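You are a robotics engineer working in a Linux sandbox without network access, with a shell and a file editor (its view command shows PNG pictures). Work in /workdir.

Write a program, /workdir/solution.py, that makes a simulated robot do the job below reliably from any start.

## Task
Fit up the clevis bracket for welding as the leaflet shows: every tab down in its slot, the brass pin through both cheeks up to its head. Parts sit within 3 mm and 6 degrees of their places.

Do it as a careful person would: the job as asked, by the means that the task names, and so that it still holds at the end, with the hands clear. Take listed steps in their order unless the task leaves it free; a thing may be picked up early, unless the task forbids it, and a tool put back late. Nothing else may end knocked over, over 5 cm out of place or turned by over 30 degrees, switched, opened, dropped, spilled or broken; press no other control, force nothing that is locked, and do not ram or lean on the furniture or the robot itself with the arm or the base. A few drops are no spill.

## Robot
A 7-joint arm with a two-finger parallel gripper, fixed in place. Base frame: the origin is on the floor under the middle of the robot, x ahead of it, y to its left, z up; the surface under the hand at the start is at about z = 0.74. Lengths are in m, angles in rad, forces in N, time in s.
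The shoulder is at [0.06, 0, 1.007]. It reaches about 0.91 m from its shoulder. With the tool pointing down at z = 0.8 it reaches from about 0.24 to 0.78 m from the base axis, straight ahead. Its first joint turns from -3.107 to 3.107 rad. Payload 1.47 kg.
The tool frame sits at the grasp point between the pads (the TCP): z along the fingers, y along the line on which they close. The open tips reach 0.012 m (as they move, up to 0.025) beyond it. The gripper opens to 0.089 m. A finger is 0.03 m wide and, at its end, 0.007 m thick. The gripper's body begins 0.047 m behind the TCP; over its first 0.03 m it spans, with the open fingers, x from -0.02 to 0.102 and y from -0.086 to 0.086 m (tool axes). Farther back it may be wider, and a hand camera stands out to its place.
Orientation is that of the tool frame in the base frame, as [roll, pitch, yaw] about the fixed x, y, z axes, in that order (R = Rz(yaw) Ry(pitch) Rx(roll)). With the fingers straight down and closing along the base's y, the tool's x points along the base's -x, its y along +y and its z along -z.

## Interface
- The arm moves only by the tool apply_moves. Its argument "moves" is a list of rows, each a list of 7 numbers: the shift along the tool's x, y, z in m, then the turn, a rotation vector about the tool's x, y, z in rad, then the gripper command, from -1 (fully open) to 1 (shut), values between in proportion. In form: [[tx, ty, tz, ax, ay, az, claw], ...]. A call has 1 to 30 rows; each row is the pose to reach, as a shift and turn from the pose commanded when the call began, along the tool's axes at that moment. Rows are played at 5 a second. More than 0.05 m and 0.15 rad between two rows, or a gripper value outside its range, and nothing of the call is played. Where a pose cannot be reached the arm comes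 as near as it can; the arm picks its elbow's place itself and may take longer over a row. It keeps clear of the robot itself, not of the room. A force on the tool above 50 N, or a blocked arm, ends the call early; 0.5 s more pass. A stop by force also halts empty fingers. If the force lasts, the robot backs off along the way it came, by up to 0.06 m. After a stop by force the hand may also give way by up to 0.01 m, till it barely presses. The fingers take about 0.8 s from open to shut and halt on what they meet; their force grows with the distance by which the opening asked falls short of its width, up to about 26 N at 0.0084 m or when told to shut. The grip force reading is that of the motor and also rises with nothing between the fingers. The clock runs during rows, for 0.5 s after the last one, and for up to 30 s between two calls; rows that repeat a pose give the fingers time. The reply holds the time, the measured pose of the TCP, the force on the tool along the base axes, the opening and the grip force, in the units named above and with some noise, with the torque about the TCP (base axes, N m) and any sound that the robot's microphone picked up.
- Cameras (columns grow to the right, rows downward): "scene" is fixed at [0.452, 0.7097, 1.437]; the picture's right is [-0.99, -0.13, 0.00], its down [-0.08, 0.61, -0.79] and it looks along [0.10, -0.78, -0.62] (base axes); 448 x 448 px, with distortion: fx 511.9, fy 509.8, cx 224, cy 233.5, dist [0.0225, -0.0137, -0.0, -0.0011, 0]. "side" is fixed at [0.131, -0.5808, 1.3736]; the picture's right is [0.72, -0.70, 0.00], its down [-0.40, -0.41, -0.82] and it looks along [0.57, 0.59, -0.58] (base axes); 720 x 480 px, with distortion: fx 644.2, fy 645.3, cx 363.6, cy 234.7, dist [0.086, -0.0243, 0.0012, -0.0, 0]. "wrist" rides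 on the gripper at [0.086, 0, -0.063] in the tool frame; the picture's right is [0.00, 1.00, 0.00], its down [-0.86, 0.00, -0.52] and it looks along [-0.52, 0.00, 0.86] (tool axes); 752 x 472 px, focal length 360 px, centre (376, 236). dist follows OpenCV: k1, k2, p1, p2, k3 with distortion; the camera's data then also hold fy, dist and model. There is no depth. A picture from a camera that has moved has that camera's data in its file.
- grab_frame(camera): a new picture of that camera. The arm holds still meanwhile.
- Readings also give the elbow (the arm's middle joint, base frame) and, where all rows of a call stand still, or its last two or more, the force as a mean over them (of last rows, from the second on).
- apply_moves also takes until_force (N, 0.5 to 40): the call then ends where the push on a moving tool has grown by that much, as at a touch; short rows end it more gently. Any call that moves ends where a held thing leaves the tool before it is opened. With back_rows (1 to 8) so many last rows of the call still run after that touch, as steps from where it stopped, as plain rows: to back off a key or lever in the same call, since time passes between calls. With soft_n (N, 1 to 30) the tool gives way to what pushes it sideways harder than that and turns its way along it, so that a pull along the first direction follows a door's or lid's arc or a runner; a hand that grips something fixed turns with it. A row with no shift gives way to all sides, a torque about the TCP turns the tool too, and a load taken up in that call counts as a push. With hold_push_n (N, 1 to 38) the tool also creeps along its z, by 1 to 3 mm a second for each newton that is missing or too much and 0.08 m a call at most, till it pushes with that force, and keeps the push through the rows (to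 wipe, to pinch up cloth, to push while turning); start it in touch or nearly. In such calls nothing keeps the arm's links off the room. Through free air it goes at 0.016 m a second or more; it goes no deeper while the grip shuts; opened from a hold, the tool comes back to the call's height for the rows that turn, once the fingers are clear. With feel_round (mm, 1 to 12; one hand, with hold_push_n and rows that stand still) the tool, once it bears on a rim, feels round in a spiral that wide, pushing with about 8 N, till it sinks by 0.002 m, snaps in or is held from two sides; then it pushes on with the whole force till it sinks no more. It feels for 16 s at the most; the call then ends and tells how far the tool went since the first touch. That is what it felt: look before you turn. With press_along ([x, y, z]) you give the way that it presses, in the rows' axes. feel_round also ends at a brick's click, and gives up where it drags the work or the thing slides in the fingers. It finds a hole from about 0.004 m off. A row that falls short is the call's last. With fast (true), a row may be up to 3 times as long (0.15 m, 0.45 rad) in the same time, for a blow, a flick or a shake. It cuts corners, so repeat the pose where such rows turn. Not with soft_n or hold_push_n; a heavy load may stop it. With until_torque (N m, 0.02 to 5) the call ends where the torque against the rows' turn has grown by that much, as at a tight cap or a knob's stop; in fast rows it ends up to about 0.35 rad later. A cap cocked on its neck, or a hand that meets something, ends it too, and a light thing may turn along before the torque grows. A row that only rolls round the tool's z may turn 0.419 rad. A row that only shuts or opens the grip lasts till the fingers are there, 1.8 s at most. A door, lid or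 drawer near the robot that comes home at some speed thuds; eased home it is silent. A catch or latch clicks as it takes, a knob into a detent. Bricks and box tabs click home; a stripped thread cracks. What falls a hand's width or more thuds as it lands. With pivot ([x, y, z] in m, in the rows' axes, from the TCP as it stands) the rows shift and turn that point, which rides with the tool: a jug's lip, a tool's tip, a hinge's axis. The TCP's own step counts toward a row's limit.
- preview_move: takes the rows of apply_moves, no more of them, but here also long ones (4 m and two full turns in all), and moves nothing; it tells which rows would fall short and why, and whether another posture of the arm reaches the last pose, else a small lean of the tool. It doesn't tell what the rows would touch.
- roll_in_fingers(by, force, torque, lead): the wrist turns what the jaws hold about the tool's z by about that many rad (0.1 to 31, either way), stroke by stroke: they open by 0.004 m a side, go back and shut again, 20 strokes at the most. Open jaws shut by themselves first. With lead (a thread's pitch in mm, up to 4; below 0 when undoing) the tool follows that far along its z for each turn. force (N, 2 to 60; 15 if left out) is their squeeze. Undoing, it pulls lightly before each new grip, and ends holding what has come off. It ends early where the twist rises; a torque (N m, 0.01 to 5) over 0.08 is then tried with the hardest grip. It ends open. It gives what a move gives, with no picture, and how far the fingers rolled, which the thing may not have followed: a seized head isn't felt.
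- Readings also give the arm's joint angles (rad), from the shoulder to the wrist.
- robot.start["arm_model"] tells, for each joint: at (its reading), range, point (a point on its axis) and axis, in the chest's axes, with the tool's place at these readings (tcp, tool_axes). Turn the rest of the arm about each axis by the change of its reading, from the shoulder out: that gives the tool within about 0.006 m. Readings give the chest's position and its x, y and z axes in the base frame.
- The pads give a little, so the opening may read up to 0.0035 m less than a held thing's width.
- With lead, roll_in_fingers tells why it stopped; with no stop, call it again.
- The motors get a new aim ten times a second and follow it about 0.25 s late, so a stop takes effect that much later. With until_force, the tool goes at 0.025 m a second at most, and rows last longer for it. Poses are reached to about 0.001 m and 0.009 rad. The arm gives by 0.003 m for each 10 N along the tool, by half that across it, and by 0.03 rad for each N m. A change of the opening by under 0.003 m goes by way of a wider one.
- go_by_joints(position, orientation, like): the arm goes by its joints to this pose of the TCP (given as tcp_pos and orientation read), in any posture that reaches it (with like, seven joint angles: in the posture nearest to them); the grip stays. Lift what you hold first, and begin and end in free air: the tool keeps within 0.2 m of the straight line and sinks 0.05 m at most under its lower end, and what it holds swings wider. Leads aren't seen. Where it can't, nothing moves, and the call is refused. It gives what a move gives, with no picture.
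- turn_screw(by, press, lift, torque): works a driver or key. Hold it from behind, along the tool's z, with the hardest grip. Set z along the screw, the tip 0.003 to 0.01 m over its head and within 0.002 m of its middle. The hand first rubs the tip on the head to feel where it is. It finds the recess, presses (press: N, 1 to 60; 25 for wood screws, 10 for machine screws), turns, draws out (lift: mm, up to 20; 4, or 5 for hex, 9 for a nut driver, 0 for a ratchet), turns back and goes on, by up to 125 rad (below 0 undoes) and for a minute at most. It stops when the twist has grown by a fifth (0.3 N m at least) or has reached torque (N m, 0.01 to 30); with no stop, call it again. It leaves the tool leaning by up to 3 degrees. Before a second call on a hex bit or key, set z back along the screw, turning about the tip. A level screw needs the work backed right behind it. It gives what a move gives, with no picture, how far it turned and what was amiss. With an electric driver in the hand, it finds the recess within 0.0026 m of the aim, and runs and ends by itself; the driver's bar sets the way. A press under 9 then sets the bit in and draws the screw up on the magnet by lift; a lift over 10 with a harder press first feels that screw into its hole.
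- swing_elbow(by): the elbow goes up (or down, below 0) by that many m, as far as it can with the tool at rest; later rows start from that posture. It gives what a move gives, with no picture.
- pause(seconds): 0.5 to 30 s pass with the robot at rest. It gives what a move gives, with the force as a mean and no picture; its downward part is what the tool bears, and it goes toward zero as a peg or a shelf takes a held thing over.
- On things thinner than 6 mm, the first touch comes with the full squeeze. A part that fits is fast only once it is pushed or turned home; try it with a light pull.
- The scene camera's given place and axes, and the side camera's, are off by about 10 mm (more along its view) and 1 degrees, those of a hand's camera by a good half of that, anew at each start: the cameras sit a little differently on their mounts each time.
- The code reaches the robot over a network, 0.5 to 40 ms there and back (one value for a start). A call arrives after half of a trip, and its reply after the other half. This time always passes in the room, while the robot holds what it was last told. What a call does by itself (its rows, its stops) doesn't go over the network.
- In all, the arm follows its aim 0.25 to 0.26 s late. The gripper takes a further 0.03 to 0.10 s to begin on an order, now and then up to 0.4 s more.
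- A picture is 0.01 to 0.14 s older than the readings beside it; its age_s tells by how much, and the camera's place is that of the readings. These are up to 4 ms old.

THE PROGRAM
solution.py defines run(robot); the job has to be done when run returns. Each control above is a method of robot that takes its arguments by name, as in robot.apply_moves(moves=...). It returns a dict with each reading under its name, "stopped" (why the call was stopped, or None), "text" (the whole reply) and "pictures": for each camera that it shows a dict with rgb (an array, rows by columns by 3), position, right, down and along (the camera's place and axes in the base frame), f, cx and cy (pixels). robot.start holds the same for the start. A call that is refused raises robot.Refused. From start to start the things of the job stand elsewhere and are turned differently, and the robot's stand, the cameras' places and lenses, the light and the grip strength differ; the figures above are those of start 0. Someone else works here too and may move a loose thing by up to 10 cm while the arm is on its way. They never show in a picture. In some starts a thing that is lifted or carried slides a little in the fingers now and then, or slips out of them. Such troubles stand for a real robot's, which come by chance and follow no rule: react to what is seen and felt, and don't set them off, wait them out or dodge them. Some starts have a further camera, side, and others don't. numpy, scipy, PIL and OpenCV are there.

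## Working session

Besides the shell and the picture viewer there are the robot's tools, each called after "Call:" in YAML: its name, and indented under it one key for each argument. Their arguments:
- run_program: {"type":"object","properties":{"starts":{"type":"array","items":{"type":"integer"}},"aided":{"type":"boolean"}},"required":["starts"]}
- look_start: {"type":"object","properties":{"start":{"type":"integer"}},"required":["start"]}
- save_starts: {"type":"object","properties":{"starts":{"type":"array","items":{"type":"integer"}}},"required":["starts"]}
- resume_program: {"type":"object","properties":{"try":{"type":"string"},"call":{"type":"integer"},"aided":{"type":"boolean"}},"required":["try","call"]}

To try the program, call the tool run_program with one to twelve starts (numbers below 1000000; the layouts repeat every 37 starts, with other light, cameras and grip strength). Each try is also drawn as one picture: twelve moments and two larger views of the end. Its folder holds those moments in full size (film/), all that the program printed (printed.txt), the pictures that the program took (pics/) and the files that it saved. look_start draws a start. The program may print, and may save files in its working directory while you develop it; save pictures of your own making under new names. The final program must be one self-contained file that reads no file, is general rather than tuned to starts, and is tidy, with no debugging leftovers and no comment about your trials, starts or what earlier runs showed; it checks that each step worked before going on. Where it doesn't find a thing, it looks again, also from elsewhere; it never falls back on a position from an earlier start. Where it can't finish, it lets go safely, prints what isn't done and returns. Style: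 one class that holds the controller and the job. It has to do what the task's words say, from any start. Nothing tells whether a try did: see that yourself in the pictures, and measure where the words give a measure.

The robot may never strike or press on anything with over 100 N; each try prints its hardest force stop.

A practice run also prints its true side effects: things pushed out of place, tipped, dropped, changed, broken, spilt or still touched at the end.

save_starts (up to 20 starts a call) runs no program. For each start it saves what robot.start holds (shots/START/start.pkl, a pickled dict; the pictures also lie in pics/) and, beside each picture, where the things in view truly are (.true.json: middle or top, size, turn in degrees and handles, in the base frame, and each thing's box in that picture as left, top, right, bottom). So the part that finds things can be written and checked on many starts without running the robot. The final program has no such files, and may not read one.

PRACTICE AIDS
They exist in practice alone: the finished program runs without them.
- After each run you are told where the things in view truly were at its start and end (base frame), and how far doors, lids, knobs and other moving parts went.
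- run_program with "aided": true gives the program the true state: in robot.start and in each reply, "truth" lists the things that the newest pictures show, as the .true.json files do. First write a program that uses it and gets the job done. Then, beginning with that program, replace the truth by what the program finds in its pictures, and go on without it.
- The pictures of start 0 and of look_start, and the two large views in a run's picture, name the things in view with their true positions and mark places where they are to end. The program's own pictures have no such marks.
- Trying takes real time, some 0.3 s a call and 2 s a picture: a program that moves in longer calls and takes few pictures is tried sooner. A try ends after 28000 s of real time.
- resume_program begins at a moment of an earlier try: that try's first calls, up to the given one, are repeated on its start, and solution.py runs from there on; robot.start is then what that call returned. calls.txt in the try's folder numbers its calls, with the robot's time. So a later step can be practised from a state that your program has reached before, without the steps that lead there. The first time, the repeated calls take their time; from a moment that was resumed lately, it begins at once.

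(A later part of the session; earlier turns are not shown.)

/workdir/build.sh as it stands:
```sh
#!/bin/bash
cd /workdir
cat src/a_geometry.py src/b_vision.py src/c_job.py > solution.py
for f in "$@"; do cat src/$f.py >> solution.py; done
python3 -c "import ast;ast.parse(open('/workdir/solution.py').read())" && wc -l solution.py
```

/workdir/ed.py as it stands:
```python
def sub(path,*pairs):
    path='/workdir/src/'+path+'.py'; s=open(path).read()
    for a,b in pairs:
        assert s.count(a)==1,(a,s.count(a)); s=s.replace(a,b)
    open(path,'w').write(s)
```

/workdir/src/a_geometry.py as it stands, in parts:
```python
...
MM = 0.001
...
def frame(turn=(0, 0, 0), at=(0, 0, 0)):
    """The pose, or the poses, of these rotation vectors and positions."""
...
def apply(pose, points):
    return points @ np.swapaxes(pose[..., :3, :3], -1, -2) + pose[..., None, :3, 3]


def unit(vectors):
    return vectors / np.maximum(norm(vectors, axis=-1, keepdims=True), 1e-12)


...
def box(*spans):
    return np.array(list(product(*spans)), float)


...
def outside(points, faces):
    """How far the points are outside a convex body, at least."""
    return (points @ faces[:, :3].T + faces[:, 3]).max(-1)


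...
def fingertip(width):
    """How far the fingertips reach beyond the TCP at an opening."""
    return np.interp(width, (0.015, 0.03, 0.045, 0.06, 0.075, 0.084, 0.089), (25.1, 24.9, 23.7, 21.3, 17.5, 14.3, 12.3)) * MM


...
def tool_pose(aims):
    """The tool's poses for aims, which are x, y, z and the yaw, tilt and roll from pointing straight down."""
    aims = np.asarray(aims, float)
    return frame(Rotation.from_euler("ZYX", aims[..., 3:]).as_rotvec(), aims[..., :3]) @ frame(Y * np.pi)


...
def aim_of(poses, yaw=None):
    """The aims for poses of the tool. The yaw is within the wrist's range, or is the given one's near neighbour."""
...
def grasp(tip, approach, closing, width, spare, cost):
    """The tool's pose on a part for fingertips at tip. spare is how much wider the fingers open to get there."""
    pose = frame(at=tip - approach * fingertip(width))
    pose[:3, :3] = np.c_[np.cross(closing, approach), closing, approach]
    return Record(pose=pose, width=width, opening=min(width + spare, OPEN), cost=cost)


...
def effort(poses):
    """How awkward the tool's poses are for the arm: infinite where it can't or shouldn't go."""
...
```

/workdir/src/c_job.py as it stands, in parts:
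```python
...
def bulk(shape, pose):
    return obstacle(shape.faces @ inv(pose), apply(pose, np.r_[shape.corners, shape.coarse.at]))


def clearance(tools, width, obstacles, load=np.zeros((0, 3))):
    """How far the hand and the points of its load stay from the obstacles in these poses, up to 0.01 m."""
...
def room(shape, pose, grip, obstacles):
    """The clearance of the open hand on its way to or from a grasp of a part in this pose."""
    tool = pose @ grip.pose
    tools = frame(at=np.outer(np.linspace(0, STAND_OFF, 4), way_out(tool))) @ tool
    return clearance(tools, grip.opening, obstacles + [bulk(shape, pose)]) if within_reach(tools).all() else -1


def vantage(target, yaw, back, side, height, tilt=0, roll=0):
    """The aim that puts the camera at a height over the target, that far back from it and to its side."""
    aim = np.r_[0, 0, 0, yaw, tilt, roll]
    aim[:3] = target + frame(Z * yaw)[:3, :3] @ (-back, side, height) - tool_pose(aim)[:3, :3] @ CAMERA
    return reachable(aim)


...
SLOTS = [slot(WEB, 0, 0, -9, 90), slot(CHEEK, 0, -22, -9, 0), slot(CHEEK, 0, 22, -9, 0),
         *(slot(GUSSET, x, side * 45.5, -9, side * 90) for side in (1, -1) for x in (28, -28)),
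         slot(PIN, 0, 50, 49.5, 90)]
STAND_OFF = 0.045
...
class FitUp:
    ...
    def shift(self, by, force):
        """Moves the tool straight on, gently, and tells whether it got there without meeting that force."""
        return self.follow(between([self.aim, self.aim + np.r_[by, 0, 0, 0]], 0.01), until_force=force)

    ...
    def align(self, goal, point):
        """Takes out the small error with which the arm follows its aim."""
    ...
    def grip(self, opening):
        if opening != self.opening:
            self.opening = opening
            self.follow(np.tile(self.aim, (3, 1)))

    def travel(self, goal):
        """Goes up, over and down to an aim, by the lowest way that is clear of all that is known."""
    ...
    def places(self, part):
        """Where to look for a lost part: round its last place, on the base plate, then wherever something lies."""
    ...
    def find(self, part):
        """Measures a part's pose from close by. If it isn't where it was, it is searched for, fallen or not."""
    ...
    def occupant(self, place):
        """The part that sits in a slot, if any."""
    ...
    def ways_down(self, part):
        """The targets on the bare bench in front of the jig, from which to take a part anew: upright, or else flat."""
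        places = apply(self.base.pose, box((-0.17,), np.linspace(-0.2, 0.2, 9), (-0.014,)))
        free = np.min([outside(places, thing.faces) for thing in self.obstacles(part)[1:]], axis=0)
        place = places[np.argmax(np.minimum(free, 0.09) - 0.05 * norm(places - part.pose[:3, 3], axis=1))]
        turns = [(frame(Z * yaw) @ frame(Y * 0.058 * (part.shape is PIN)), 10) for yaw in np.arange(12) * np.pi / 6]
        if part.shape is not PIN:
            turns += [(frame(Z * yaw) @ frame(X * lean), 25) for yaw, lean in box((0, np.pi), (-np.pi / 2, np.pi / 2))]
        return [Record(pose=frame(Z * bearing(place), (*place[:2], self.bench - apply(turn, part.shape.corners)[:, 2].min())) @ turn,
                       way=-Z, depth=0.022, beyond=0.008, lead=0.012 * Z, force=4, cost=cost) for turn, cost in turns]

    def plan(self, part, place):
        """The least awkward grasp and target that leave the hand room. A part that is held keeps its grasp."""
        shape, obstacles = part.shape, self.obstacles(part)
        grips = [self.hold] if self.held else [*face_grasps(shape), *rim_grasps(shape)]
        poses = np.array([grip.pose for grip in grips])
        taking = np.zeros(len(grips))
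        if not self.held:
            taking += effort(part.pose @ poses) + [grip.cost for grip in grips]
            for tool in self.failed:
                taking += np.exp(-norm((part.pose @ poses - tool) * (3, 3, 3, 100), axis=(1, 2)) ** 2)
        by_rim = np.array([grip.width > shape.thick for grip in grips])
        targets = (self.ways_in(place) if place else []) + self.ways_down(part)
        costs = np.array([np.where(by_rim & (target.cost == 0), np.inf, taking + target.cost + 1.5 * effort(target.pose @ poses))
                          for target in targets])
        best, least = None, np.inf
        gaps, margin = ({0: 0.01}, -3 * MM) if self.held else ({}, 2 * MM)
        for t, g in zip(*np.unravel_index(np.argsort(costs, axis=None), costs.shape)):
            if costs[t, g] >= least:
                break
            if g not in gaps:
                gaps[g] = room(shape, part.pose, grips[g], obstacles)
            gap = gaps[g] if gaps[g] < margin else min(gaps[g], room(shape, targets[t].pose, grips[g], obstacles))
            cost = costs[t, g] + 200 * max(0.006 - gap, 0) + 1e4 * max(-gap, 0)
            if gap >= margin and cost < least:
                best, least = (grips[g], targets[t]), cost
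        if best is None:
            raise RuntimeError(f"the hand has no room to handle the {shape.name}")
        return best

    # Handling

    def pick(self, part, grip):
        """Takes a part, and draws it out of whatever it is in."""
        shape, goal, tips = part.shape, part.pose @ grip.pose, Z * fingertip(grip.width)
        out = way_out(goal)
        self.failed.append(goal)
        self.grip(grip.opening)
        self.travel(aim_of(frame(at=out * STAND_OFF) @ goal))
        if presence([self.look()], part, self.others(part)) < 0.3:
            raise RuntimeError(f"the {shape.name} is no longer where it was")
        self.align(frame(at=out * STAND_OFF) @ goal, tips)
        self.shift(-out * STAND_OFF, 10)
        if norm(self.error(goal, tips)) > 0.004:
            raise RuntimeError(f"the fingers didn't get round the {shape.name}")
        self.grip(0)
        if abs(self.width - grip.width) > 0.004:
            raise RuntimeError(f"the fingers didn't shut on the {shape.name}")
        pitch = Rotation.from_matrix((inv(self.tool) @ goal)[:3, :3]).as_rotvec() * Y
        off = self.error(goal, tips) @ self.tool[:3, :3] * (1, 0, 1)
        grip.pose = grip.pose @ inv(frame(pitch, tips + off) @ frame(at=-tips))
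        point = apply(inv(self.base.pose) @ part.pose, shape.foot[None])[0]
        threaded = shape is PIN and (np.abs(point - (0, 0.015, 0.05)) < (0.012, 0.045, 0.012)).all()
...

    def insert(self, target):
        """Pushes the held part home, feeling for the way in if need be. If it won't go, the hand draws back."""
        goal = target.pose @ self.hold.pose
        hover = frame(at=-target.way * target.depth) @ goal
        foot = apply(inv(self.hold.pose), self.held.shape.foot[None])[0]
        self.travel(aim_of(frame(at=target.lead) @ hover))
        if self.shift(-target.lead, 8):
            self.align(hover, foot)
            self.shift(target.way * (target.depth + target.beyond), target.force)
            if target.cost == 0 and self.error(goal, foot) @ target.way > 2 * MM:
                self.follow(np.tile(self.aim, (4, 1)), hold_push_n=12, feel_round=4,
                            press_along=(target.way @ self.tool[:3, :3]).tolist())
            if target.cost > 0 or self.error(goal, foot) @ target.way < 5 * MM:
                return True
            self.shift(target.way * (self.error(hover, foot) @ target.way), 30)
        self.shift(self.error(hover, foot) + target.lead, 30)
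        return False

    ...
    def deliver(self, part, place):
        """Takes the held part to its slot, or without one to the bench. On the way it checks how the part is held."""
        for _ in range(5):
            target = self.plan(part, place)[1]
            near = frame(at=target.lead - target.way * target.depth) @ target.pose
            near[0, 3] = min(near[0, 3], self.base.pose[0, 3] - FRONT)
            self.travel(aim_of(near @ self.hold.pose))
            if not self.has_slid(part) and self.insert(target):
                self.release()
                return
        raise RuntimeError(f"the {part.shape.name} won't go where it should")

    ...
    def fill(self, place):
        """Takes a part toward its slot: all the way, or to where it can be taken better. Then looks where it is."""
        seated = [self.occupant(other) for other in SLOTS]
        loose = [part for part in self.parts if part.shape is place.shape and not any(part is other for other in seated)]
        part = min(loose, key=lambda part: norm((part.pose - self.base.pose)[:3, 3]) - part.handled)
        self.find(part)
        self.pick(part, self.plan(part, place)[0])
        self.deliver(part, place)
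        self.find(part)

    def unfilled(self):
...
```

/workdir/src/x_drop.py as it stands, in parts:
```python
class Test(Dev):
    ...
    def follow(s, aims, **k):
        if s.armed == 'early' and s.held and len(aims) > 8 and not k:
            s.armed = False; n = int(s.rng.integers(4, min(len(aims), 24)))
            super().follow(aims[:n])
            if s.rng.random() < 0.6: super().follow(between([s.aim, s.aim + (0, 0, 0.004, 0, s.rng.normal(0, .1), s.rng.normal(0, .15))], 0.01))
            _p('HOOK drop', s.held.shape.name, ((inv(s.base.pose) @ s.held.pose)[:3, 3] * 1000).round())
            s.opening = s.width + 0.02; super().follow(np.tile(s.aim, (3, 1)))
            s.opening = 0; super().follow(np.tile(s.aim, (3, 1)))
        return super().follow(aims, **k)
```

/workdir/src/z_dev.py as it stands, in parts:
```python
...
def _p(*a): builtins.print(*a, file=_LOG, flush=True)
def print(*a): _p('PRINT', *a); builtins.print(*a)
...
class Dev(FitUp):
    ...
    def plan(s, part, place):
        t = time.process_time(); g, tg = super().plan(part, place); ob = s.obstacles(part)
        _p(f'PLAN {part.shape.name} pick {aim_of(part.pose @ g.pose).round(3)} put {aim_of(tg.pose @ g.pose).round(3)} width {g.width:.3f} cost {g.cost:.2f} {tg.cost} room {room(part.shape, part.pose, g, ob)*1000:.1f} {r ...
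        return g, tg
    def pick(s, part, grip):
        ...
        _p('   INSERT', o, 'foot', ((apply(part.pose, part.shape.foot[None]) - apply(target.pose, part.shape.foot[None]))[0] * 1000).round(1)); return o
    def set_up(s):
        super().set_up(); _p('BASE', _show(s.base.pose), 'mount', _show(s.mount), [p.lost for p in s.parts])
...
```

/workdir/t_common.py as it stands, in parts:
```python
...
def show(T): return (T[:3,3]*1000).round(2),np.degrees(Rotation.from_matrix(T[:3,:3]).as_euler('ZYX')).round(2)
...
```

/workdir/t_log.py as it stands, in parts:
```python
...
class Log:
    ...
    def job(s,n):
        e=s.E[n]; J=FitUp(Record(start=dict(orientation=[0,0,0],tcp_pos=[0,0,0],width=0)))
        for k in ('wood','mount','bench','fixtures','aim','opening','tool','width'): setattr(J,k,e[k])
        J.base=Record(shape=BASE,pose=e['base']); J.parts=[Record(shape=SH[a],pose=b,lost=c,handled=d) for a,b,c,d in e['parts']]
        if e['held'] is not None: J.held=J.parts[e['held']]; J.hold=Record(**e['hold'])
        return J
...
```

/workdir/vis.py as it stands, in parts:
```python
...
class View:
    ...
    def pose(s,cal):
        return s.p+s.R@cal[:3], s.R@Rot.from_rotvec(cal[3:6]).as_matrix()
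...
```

View /workdir/v/a.png

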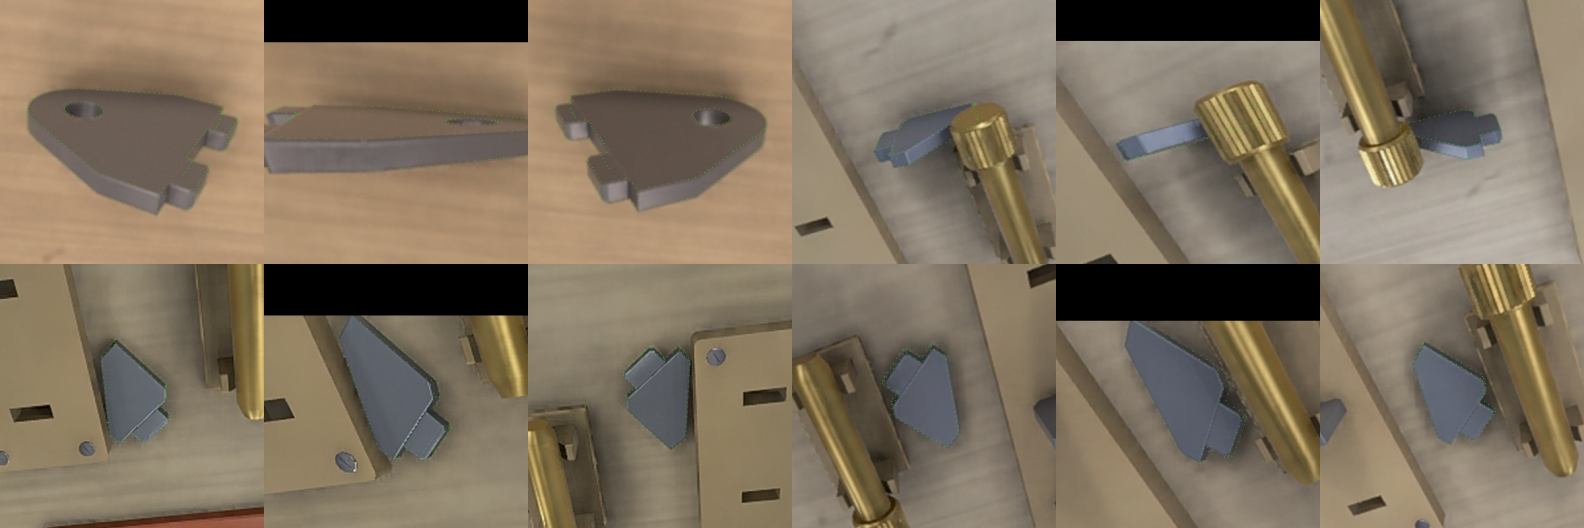

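```bash
cd /workdir && python3 - <<'EOF'
from ed import sub
sub('c_job',
("""def vantage(""","""def space(points, obstacles):
    \"\"\"How far each of the points is from the obstacles.\"\"\"
    return np.min([outside(points, thing.faces) for thing in obstacles], axis=0)


def vantage("""),
("""        free = np.min([outside(places, thing.faces) for thing in self.obstacles(part)[1:]], axis=0)
        place = places[np.argmax(np.minimum(free, 0.09) - 0.05 * norm(places - part.pose[:3, 3], axis=1))]
""","""        free = np.minimum(space(places, self.obstacles(part)[1:]), 0.09)
        place = places[np.argmax(free - 0.05 * norm(places - part.pose[:3, 3], axis=1))]
"""),
("""        \"\"\"The least awkward grasp and target that leave the hand room. A part that is held keeps its grasp.\"\"\"
""","""        \"\"\"The least awkward grasp and target that leave the hand room, if any. A part that is held keeps its grasp.\"\"\"
"""),
("        best, least = None, np.inf\n","        best, least = (None, None), np.inf\n"),
("""        if best is None:
            raise RuntimeError(f"the hand has no room to handle the {shape.name}")
        return best
""","""        return best

    def plan_nudge(self, part):
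        \"\"\"The pose for the shut fingers behind a part, and the stroke that pushes it furthest into the open.\"\"\"
        def promise(stroke):
            path = np.linspace(middle, middle + stroke, 8)[1:, None]
            jam = max(-space(path + corners * (1, 1, 0), obstacles[1:]).min(), 0)
            free = space(np.r_[(middle + stroke)[:2], self.bench + 0.004], obstacles[1:])
            return min(free, 0.06) - 5 * jam + self.random.uniform(0, 0.02)

        middle, obstacles, own = part.pose[:3, 3], self.obstacles(part), [bulk(part.shape, part.pose)]
        corners = apply(part.pose, part.shape.corners) - middle
        strokes = [frame(Z * angle)[:3, 0] * length for angle, length in box(np.arange(24) * np.pi / 12, (0.03, 0.06, 0.09))]
        for stroke in sorted(strokes, key=promise, reverse=True):
            way, yaw = unit(stroke), np.arctan2(stroke[1], stroke[0])
            for gap, aside, turn in box((0.011, 0.019), (0, -0.008, 0.008), np.arange(4) * np.pi / 2):
                tips = middle + way * ((corners @ way).min() - gap) + np.cross(Z, way) * aside
                start = tool_pose(np.r_[tips + Z * (fingertip(0) + 0.5 * MM), yaw + turn, 0, 0])
                descent, push = (frame(at=np.linspace(0, end, 8)) @ start for end in (Z * STAND_OFF, stroke))
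                if effort(np.r_[descent, push]).max() < 1:
                    if min(clearance(descent, 0, obstacles + own), clearance(push, 0, obstacles)) > 1.5 * MM:
                        return start, stroke
        raise RuntimeError(f"the hand can't get at the {part.shape.name}")
"""),
("""    def insert(self, target):
""","""    def nudge(self, part):
        \"\"\"Pushes a part that lies where, or in such a way that, it can't be taken.\"\"\"
        start, stroke = self.plan_nudge(part)
        hover = frame(at=Z * STAND_OFF) @ start
        self.grip(0)
        self.travel(aim_of(hover))
        self.align(hover, Z * fingertip(0))
        if self.shift(-Z * STAND_OFF, 5):
            self.shift(stroke, 8)
        part.pose, part.lost = frame(at=(self.tool - start)[:3, 3]) @ part.pose, True
        self.shift(Z * STAND_OFF - unit(stroke) * 0.003, 10)

    def insert(self, target):
"""),
("""            target = self.plan(part, place)[1]
""","""            target = self.plan(part, place)[1]
            if target is None:
                break
"""),
("""        self.pick(part, self.plan(part, place)[0])
        self.deliver(part, place)
        self.find(part)
""","""        grip = self.plan(part, place)[0]
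        if grip is None:
            self.nudge(part)
        else:
            self.pick(part, grip)
            self.deliver(part, place)
        self.find(part)
"""))
sub('z_dev',
("""ob = s.obstacles(part)
""","""ob = s.obstacles(part)
        if g is None: _p(f'HOOK noplan {part.shape.name} cpu {time.process_time()-t:.1f}'); return g, tg
"""),
("""    def set_up(s):""","""    def plan_nudge(s, part):
        a, b = super().plan_nudge(part); _p('HOOK nudge', aim_of(a).round(3), b.round(3)); return a, b
    def set_up(s):"""))
sub('x_drop',("""            s.opening = 0; super().follow(np.tile(s.aim, (3, 1)))
""","""            s.opening = 0; super().follow(np.tile(s.aim, (3, 1))); raise RuntimeError('caught again')
"""))
EOF
cat > t31.py <<'EOF'
from t_log import *
for run in sys.argv[1:]:
    L=Log(run); N=max(L.E); J=L.job(N)
    P=[p for p in J.parts if p.handled and not any(J.occupant(s) is p for s in SLOTS)][-1]
    print(run,N,P.shape.name,show(inv(J.base.pose)@P.pose))
    for k in range(4):
        t=time.time(); a,b=J.plan_nudge(P); print('   ',((a-P.pose)[:3,3]*1000).round(),aim_of(a)[3].round(2),(b*1000).round(),round(time.time()-t,1))
EOF
python3 t31.py 017_start0 017_start3 017_start7 017_start12; for s in 0 3 7 12; do grep -n -m1 -B1 'no room' runs/017_start$s/dbg.txt | head -1 | cut -c1-60;  grep 'FIND.*lost=True' runs/017_start$s/dbg.txt | tail -1; done
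```

```text
017_start0 105 cheek (array([-184.96,   40.68,   15.93]), array([   3.17,   61.92, -179.89]))
    [ 18. -31.  26.] 2.09 [-45.  78.   0.] 0.1
    [  8. -32.  26.] 1.83 [-16.  58.   0.] 0.2
    [ 32. -32.  26.] 2.36 [-21.  21.   0.] 0.1
    [58. -0. 26.] 3.14 [-30.   0.   0.] 0.1
017_start3 226 gusset (array([ -18.33, -254.44,   -3.12]), array([-20.25, -89.14,  15.75]))
    [22. 22. 26.] 4.19 [-45. -78.   0.] 0.4
    [22. 22. 26.] 4.19 [-45. -78.   0.] 0.3
    [22. 22. 26.] 4.19 [-45. -78.   0.] 0.3
    [22. 22. 26.] 4.19 [-45. -78.   0.] 0.4
017_start7 156 gusset (array([   9.68, -167.59,  -15.17]), array([38.5 , -0.72, 88.2 ]))
    [ 3. 43. 26.] 1.31 [-16. -58.   0.] 0.4
    [ 3. 43. 26.] 1.31 [-16. -58.   0.] 2.1
    [ 3. 43. 26.] 1.31 [ -8. -29.   0.] 2.3
    [ 3. 43. 26.] 1.31 [-16. -58.   0.] 0.9
017_start12 130 gusset (array([  -6.6 , -205.05,  -14.68]), array([37.47, -2.45, 88.4 ]))
    [ 0. 35. 26.] -0.0 [ -0. -90.   0.] 0.1
    [  0. -38.  26.] 3.14 [ 0. 60.  0.] 0.2
    [ 0. 35. 26.] -0.0 [ -0. -30.   0.] 0.1
    [ 0. 35. 26.] -0.0 [ -0. -60.   0.] 0.2
256-      truth [0.385, 0.041, 0.772] -87.0 118 est-true [-0
FIND cheek lost=True c209
837-      truth [0.655, -0.205, 0.758] -6.0 90 est-true [ 0.
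FIND gusset lost=True c756
474-      truth [0.638, -0.067, 0.743] 38.0 90 est-true [-0.
FIND gusset lost=True c426
359-      truth [0.622, -0.205, 0.743] 37.0 90 est-true [-0.
FIND gusset lost=True c317
```

```bash
cd /workdir && ./build.sh z_dev x_drop; sed -i 's/^def print(\*a): _p(.PRINT., \*a); builtins.print(\*a)/def print(*a):\n    _p("PRINT", *a)\n    if not a[0].startswith("Setback"): builtins.print(*a)/' src/z_dev.py; ./build.sh z_dev x_drop; grep -n -A2 '^def print' solution.py
```

```text
1263 solution.py
1265 solution.py
1161:def print(*a):
1162-    _p("PRINT", *a)
1163-    if not a[0].startswith("Setback"): builtins.print(*a)
```

Call:
run_program:
  starts: [0,3,7,12]
  aided: true

```text
start 0: the simulator could not run this start; take another

start 3: the simulator could not run this start; take another

start 7: the simulator could not run this start; take another

start 12: the simulator could not run this start; take another
```

```bash
cd /workdir; df -h . /tmp; free -m; ls runs | tail -30; du -sh runs; ps aux --sort=-%mem | head -10
```

```text
Filesystem      Size  Used Avail Use% Mounted on
/dev/vda        252G  4.6G   77G   6% /
/dev/vda        252G  4.6G   77G   6% /
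               total        used        free      shared  buff/cache   available
Mem:            3987         343        3514          13         359        3643
Swap:              0           0           0
010_start50
010_start6
010_start7
010_start8
011_start0
012_start0
012_start1
012_start17
012_start18
012_start3
012_start39
012_start50
012_start7
013_start0
014_start0
014_start7
015_start0
015_start17
016_start1
016_start2
016_start39
016_start4
017_start0
017_start12
017_start3
017_start7
018_start0
018_start12
018_start3
018_start7
3.1G	runs
USER       PID %CPU %MEM    VSZ   RSS TTY      STAT START   TIME COMMAND
root         1  0.5  0.3  67288 12924 ?        S<Ll 18:04   1:19 /process_api --firecracker-init --addr 0.0.0.0:2024 --max-ws-buffer-size 32768 --block-local-connections --log-vsock-port 5002 --control-vsock-port 5001 --listen-vsock-port 2024 --tcp-readiness-only --auth-required
agent      450  0.0  0.1   5984  4988 ?        Ss   18:04   0:00 bash /dev/fd/3
agent     4624  0.0  0.1   7112  4216 ?        R    22:01   0:00 ps aux --sort=-%mem
agent     4615  0.0  0.0   5984  3292 ?        S    22:01   0:00 bash /dev/fd/3
agent     4625  0.0  0.0   7696  3240 ?        S    22:01   0:00 head -10
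agent     4616  0.0  0.0   5724  2804 ?        S    22:01   0:00 bash /dev/fd/3
root         2  0.0  0.0      0     0 ?        S    18:04   0:00 [kthreadd]
```

```bash
cd /workdir; cat build.sh; wc -l src/*.py; cat src/a_geometry.py
```

```text
#!/bin/bash
cd /workdir
cat src/a_geometry.py src/b_vision.py src/c_job.py > solution.py
for f in "$@"; do cat src/$f.py >> solution.py; done
python3 -c "import ast;ast.parse(open('/workdir/solution.py').read())" && wc -l solution.py
  273 src/a_geometry.py
  339 src/b_vision.py
  541 src/c_job.py
   18 src/x_drop.py
    9 src/x_settle.py
   94 src/z_dev.py
 1274 total
"""Fits up the clevis bracket: the web, both cheeks, four gussets, then the pin.

Everything is found with the wrist camera, by matching the edges of the drawn parts to its pictures.
Poses are 4 x 4 matrices in the robot's base frame. Lengths are in metres, those of drawings in mm.
"""
from collections import Counter
from contextlib import suppress
from functools import lru_cache
from itertools import product
from types import SimpleNamespace as Record

import cv2
import numpy as np
from numpy.linalg import inv, norm
from scipy.ndimage import map_coordinates
from scipy.optimize import least_squares
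from scipy.spatial import ConvexHull, cKDTree
from scipy.spatial.transform import Rotation

MM = 0.001
X, Y, Z = np.eye(3)


# Geometry

def frame(turn=(0, 0, 0), at=(0, 0, 0)):
    """The pose, or the poses, of these rotation vectors and positions."""
    turn, at = np.broadcast_arrays(np.asarray(turn, float), np.asarray(at, float))
    pose = np.zeros(at.shape[:-1] + (4, 4))
    pose[..., :3, :3] = Rotation.from_rotvec(turn.reshape(-1, 3).copy()).as_matrix().reshape(at.shape + (3,))
    pose[..., :3, 3] = at
    pose[..., 3, 3] = 1
    return pose


def apply(pose, points):
    return points @ np.swapaxes(pose[..., :3, :3], -1, -2) + pose[..., None, :3, 3]


def unit(vectors):
    return vectors / np.maximum(norm(vectors, axis=-1, keepdims=True), 1e-12)


def arc(x, y, radius, start, end, count):
    return [(x + radius * np.cos(a), y + radius * np.sin(a)) for a in np.radians(np.linspace(start, end, count))]


def box(*spans):
    return np.array(list(product(*spans)), float)


def planes(points):
    """The faces of the convex body round the points, as rows of normal and offset."""
    return np.unique(ConvexHull(points).equations.round(7), axis=0)


def outside(points, faces):
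    """How far the points are outside a convex body, at least."""
    return (points @ faces[:, :3].T + faces[:, 3]).max(-1)


def edges(rings, marks, spacing):
    """Samples of the edges of a body lofted through rings, and of the loops marked on its end faces."""
    along, across = np.roll(rings, -1, 1) - rings, np.diff(rings, axis=0)
    sides = unit(np.cross(along[:-1] + along[1:], across))
    cap = np.broadcast_to(unit(across.sum((0, 1))), rings[:1].shape)
    faces = np.concatenate([-cap, sides, cap])
    groups = [(rings, along, faces[:-1], faces[1:]), (rings[:-1], across, sides, np.roll(sides, 1, 1))]
    for loop, side in marks:
        normal = np.broadcast_to(side * cap[0, 0], loop.shape)
        groups.append((loop, np.roll(loop, -1, 0) - loop, normal, normal))
    start, span, left, right = (np.concatenate([g[k].reshape(-1, 3) for g in groups]) for k in range(4))
    count = np.maximum(1, np.round(norm(span, axis=1) / spacing)).astype(int)
    share = np.concatenate([(np.arange(n) + 0.5) / n for n in count])[:, None]
    start, step, span, left, right = (np.repeat(a, count, 0) for a in (start, span / count[:, None], span, left, right))
    bend = (left * right).sum(1)
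    crease = np.where(bend > 0.9999, 1.0, np.where(bend < 0.8, 0.5, 0.0))
    keep = (norm(step, axis=1) > 0.2 * spacing) & ((np.cross(left, right) * step).sum(1) < 1e-9)
    fields = dict(at=start + share * span, step=step, left=left, right=right, crease=crease)
    return Record(**{name: value[keep].astype(np.float32) for name, value in fields.items()})


def solid(name, rings, marks=(), inner=(), colour="steel", **more):
    corners = rings.reshape(-1, 3)
    return Record(name=name, coarse=edges(rings, marks, 9 * MM), fine=edges(rings, marks, 2.5 * MM),
                  corners=corners[ConvexHull(corners).vertices], faces=planes(corners), inner=inner,
                  colour=colour, radius=norm(corners, axis=1).max(), **more)


# The drawings

def plate(name, outline, thick, middle, inner, depth, pinches, holes=()):
    """A tabbed plate. Its x runs along the slot, y through the plate and z up, from its centre of mass.

    The fingers reach over its faces by depth, or hold it by its rim between one of the pairs of points in pinches.
    """
    def spatial(loop, y):
        return np.insert(np.subtract(loop, middle), 1, y, axis=1) * MM

    rings = np.array([spatial(outline, thick / 2), spatial(outline, -thick / 2)])
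    marks = [(spatial(hole, -side * thick / 2), side) for hole in holes for side in (-1, 1)]
    return solid(name, rings, marks, spatial(inner, 0), thick=thick * MM, foot=spatial([(0, 0)], 0)[0],
                 depth=depth * MM, pinches=[spatial(pair, 0) for pair in pinches])


def pin(profile, middle):
    """The pin. Its x runs from the head to the point, from its centre of mass."""
    circle = np.array(arc(0, 0, 1, 10, 350, 18))
    rings = np.array([np.insert(radius * circle, 0, x - middle, axis=1) for x, radius in profile]) * MM
    inner = np.outer(np.linspace(5, 85, 9) - middle, X) * MM
    return solid("pin", rings, (), inner, "brass", thick=2 * np.max(profile, axis=0)[1] * MM, foot=rings[-1].mean(0))


def base_plate(slots):
    """The slotted plate, from the middle of its top."""
    outline = sum((arc(x * 50, y * 70, 5, a, a + 90, 4)
                   for x, y, a in ((1, 1, 0), (-1, 1, 90), (-1, -1, 180), (1, -1, 270))), [])
    rings = np.array([np.insert(outline, 2, z, axis=1) for z in (-10, 0)]) * MM
    rims = [np.array([(x - a, y - b, 0), (x + a, y - b, 0), (x + a, y + b, 0), (x - a, y + b, 0)]) * MM
            for x, y, a, b in slots]
    return solid("base plate", rings, [(rim, 1) for rim in rims], box((-40, 0, 40), (-35, 10, 35), (0,)) * MM)


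TAB = 9 * MM
WEB = plate("web", [(-8.75, 0), (8.75, 0), (8.75, 9), (13.5, 9), (17.5, 13), (17.5, 41), (-17.5, 41), (-17.5, 13),
                    (-13.5, 9), (-8.75, 9)],
            6, (0, 23), box((-12, 0, 12), (17, 36)), 26, [[(-17.5, 20), (17.5, 20)], [(0, 0), (0, 41)]])
CHEEK = plate("cheek", [(-42, 9), (-33.75, 9), (-33.75, 0), (-14.25, 0), (-14.25, 9), (14.25, 9), (14.25, 0),
                        (33.75, 0), (33.75, 9), (42, 9), (42, 31), *arc(0, 59, 24, 28, 152, 9), (-42, 31)],
              8, (0, 35.5), [*box((-35, 0, 35), (16, 30)), (-17, 52), (17, 52), (0, 76)], 33, [[(-42, 20), (42, 20)]],
              holes=[arc(0, 59, 8.5, 0, 330, 12)])
GUSSET = plate("gusset", [(-8.75, 0), (8.75, 0), (8.75, 9), (16.5, 9), (16.5, 15.8), (-9.9, 43), (-19.5, 43),
                          (-19.5, 13), (-15.5, 9), (-8.75, 9)],
               6, (-4.5, 20), [(-14, 17), (-14, 27), (-14, 38), (-2, 15), (-3, 27), (10, 14)], 27,
               [[(-19.5, 13.5), (16.5, 13.5)], [(-9, 0), (-9, 43)], [(-13.5, 6.1), (6.8, 25.8)]])
PIN = pin([(0, 11), (1, 12), (19, 12), (20, 11), (20, 8), (89, 8), (96, 5)], 38)
BASE = base_plate([(0, 0, 3.1, 9.1)] + [(x * 24, y * 22, 10.1, 4.1) for x, y in box((-1, 1), (-1, 1))]
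                  + [(x * 28, y * 45.5, 3.1, 9.1) for x, y in box((-1, 1), (-1, 1))])


# The hand

OPEN = 0.089
CAMERA = np.array([0.086, 0, -0.063])
SHOULDER = np.array([0.06, 0, 1.007])


def fingertip(width):
    """How far the fingertips reach beyond the TCP at an opening."""
    return np.interp(width, (0.015, 0.03, 0.045, 0.06, 0.075, 0.084, 0.089), (25.1, 24.9, 23.7, 21.3, 17.5, 14.3, 12.3)) * MM


def hand_boxes(width):
    """The hand in the tool frame, as boxes given by their spans along x, y and z. The fingers come first."""
    gap, tip = width / 2 / MM, fingertip(width) / MM
    finger = [((-15, 15), (gap, gap + 7), (tip - 17, tip)), ((-15, 15), (gap, gap + 14), (tip - 36, tip - 17)),
              ((-16, 16), (gap, gap + 23), (tip - 56, tip - 36)), ((-10, 10), (gap, 54 + 0.72 * gap), (-90, tip - 54))]
    rest = [((-22, 24), (-52, 52), (-90, -47)), ((-36, 36), (-50, 50), (-250, -100)),
            ((-56, -35), (-16, 16), (-125, -81)), ((72, 106), (-25, 25), (-100, -56))]
    return np.array([(x, (side * y[0], side * y[1]), z) for x, y, z in finger for side in (-1, 1)] + rest) * MM


@lru_cache(maxsize=None)
def hand_points(width):
    """Points along the edges of the hand's boxes, in the tool frame."""
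    points = []
    for index, spans in enumerate(hand_boxes(width)):
        for axis, (low, high) in enumerate(spans):
            line = np.linspace(low, high, int(abs(high - low) / (4 * MM if index < 4 else 9 * MM)) + 2)
            points.append(box(*spans[:axis], line, *spans[axis + 1:]))
    return np.unique(np.concatenate(points), axis=0)


def tool_pose(aims):
    """The tool's poses for aims, which are x, y, z and the yaw, tilt and roll from pointing straight down."""
    aims = np.asarray(aims, float)
    return frame(Rotation.from_euler("ZYX", aims[..., 3:]).as_rotvec(), aims[..., :3]) @ frame(Y * np.pi)


def bearing(positions):
    return np.arctan2(positions[..., 1], positions[..., 0] - SHOULDER[0])


def aim_of(poses, yaw=None):
    """The aims for poses of the tool. The yaw is within the wrist's range, or is the given one's near neighbour."""
    x, y, z, position = np.moveaxis(poses @ frame(Y * np.pi), (-1, -2), (0, 1))[:, :3]
    aims = np.stack([*position, np.arctan2(x[1], x[0]), np.arctan2(-x[2], np.hypot(*x[:2])), np.arctan2(y[2], z[2])], -1)
    least = yaw - np.pi if yaw is not None and np.cos(aims[3] - yaw) > 0.9 else bearing(aims)
    aims[..., 3] = least + (aims[..., 3] - least) % (2 * np.pi)
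    return aims


def wrist_turn(aims):
    return np.pi + bearing(aims) - aims[..., 3]


def within_reach(poses):
    wrist = poses[..., :3, 3] - 0.247 * poses[..., :3, 2] - SHOULDER
    radius = norm(wrist[..., :2], axis=-1)
    return (np.hypot(radius - 0.076, wrist[..., 2]) < 0.636) & (radius > 0.25)


def reachable(aim):
    """The aim, drawn in toward the robot as far as its reach demands."""
    aims = aim - np.outer(np.linspace(0, 0.3, 101), np.r_[unit(aim[:2] - SHOULDER[:2]), 0, 0, 0, 0])
    return aims[within_reach(tool_pose(aims)).argmax()]


def between(stops, step):
    """Aims along straight lines through the stops, from the first one on, at most step metres apart."""
    lines = []
    for start, end in zip(stops, stops[1:]):
        count = int(max(norm(end[:3] - start[:3]) / step, norm(end[3:] - start[3:]) / 0.12)) + 1
        lines.append(np.linspace(start, end, count + 1)[1:])
    return np.concatenate(lines)


# Grasps

def grasp(tip, approach, closing, width, spare, cost):
    """The tool's pose on a part for fingertips at tip. spare is how much wider the fingers open to get there."""
    pose = frame(at=tip - approach * fingertip(width))
    pose[:3, :3] = np.c_[np.cross(closing, approach), closing, approach]
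    return Record(pose=pose, width=width, opening=min(width + spare, OPEN), cost=cost)


def face_grasps(shape):
    """Grasps of a plate by its faces, or of the pin by its head, best with its shaft under the camera."""
    if shape is PIN:
        head = shape.corners[:, 0].min() + 1.5 * MM
        for roll, side, deep in product((0, -0.3, 0.3, -0.6, 0.6), (-1, 1), (13, 9, 5)):
            _, closing, up = frame(X * roll)[:3, :3].T
            yield grasp(X * head - up * deep * MM, -up, side * closing, shape.thick, 0.016, 0.15 * (13 - deep) + 3 * (side > 0))
        return
    angles = np.r_[np.linspace(-0.24, 0.24, 13), np.linspace(0.35, 2 * np.pi - 0.35, 29)]
    for angle, side, aside, short in product(angles, (-1, 1), np.linspace(-10, 10, 9), (0, 4, 8, 12)):
        across, _, up = frame(Y * angle)[:3, :3].T
        tip = up * ((shape.corners @ up).max() - shape.depth + short * MM) + across * aside * MM
        yield grasp(tip, -up, side * Y, shape.thick, 0.018, 0.05 * abs(aside) + 0.2 * short)


def rim_grasps(shape):
    """Grasps of a plate by its rim, with the fingers coming down to just short of the face on which it may lie."""
    for (one, other), face, side in product(getattr(shape, "pinches", ()), (-1, 1), (-1, 1)):
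        closing = side * unit(other - one)
        low = (one + other) / 2 - face * Y * (shape.thick / 2 - 0.8 * MM)
        for degrees in (0, -20, 20, -45, 45, -55, 55, -65, 65, -90, 90):
            approach = frame(closing * np.radians(degrees))[:3, :3] @ (-face * Y)
            across = np.cross(closing, approach)
            for aside in [15 * np.sign(face * across[1])] if degrees else (0, -9, 9):
                yield grasp(low + across * aside * MM, approach, closing, norm(other - one), 0.012, 1 + 0.03 * abs(aside))


def twins(shape):
    """The turns that leave a part as it was."""
    if shape is PIN:
        return frame(np.outer((0, -0.3, 0.3, -0.6, 0.6), X))
    return frame(np.outer((0,) if shape is GUSSET else (0, np.pi), Z))


def effort(poses):
    """How awkward the tool's poses are for the arm: infinite where it can't or shouldn't go."""
    aims = aim_of(poses)
    tilt = np.arccos(np.clip(-poses[:, 2, 2], -1, 1))
    outward = poses[:, 0, 2] * np.cos(bearing(aims)) + poses[:, 1, 2] * np.sin(bearing(aims))
    twist = np.abs(wrist_turn(aims))
    fit = within_reach(poses) & (tilt < 1.2) & (np.abs(outward) < 0.5) & (np.abs(poses[:, 2, 1]) < 0.8)
    return np.where(fit, 3 * tilt + 0.05 * twist + 10 * np.maximum(twist - 2.9, 0), np.inf)


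def way_out(pose):
    """The direction in which open fingers leave a part: as near to straight up as the jaws' plane allows."""
    return unit(Z - pose[2, 1] * pose[:3, 1])
```

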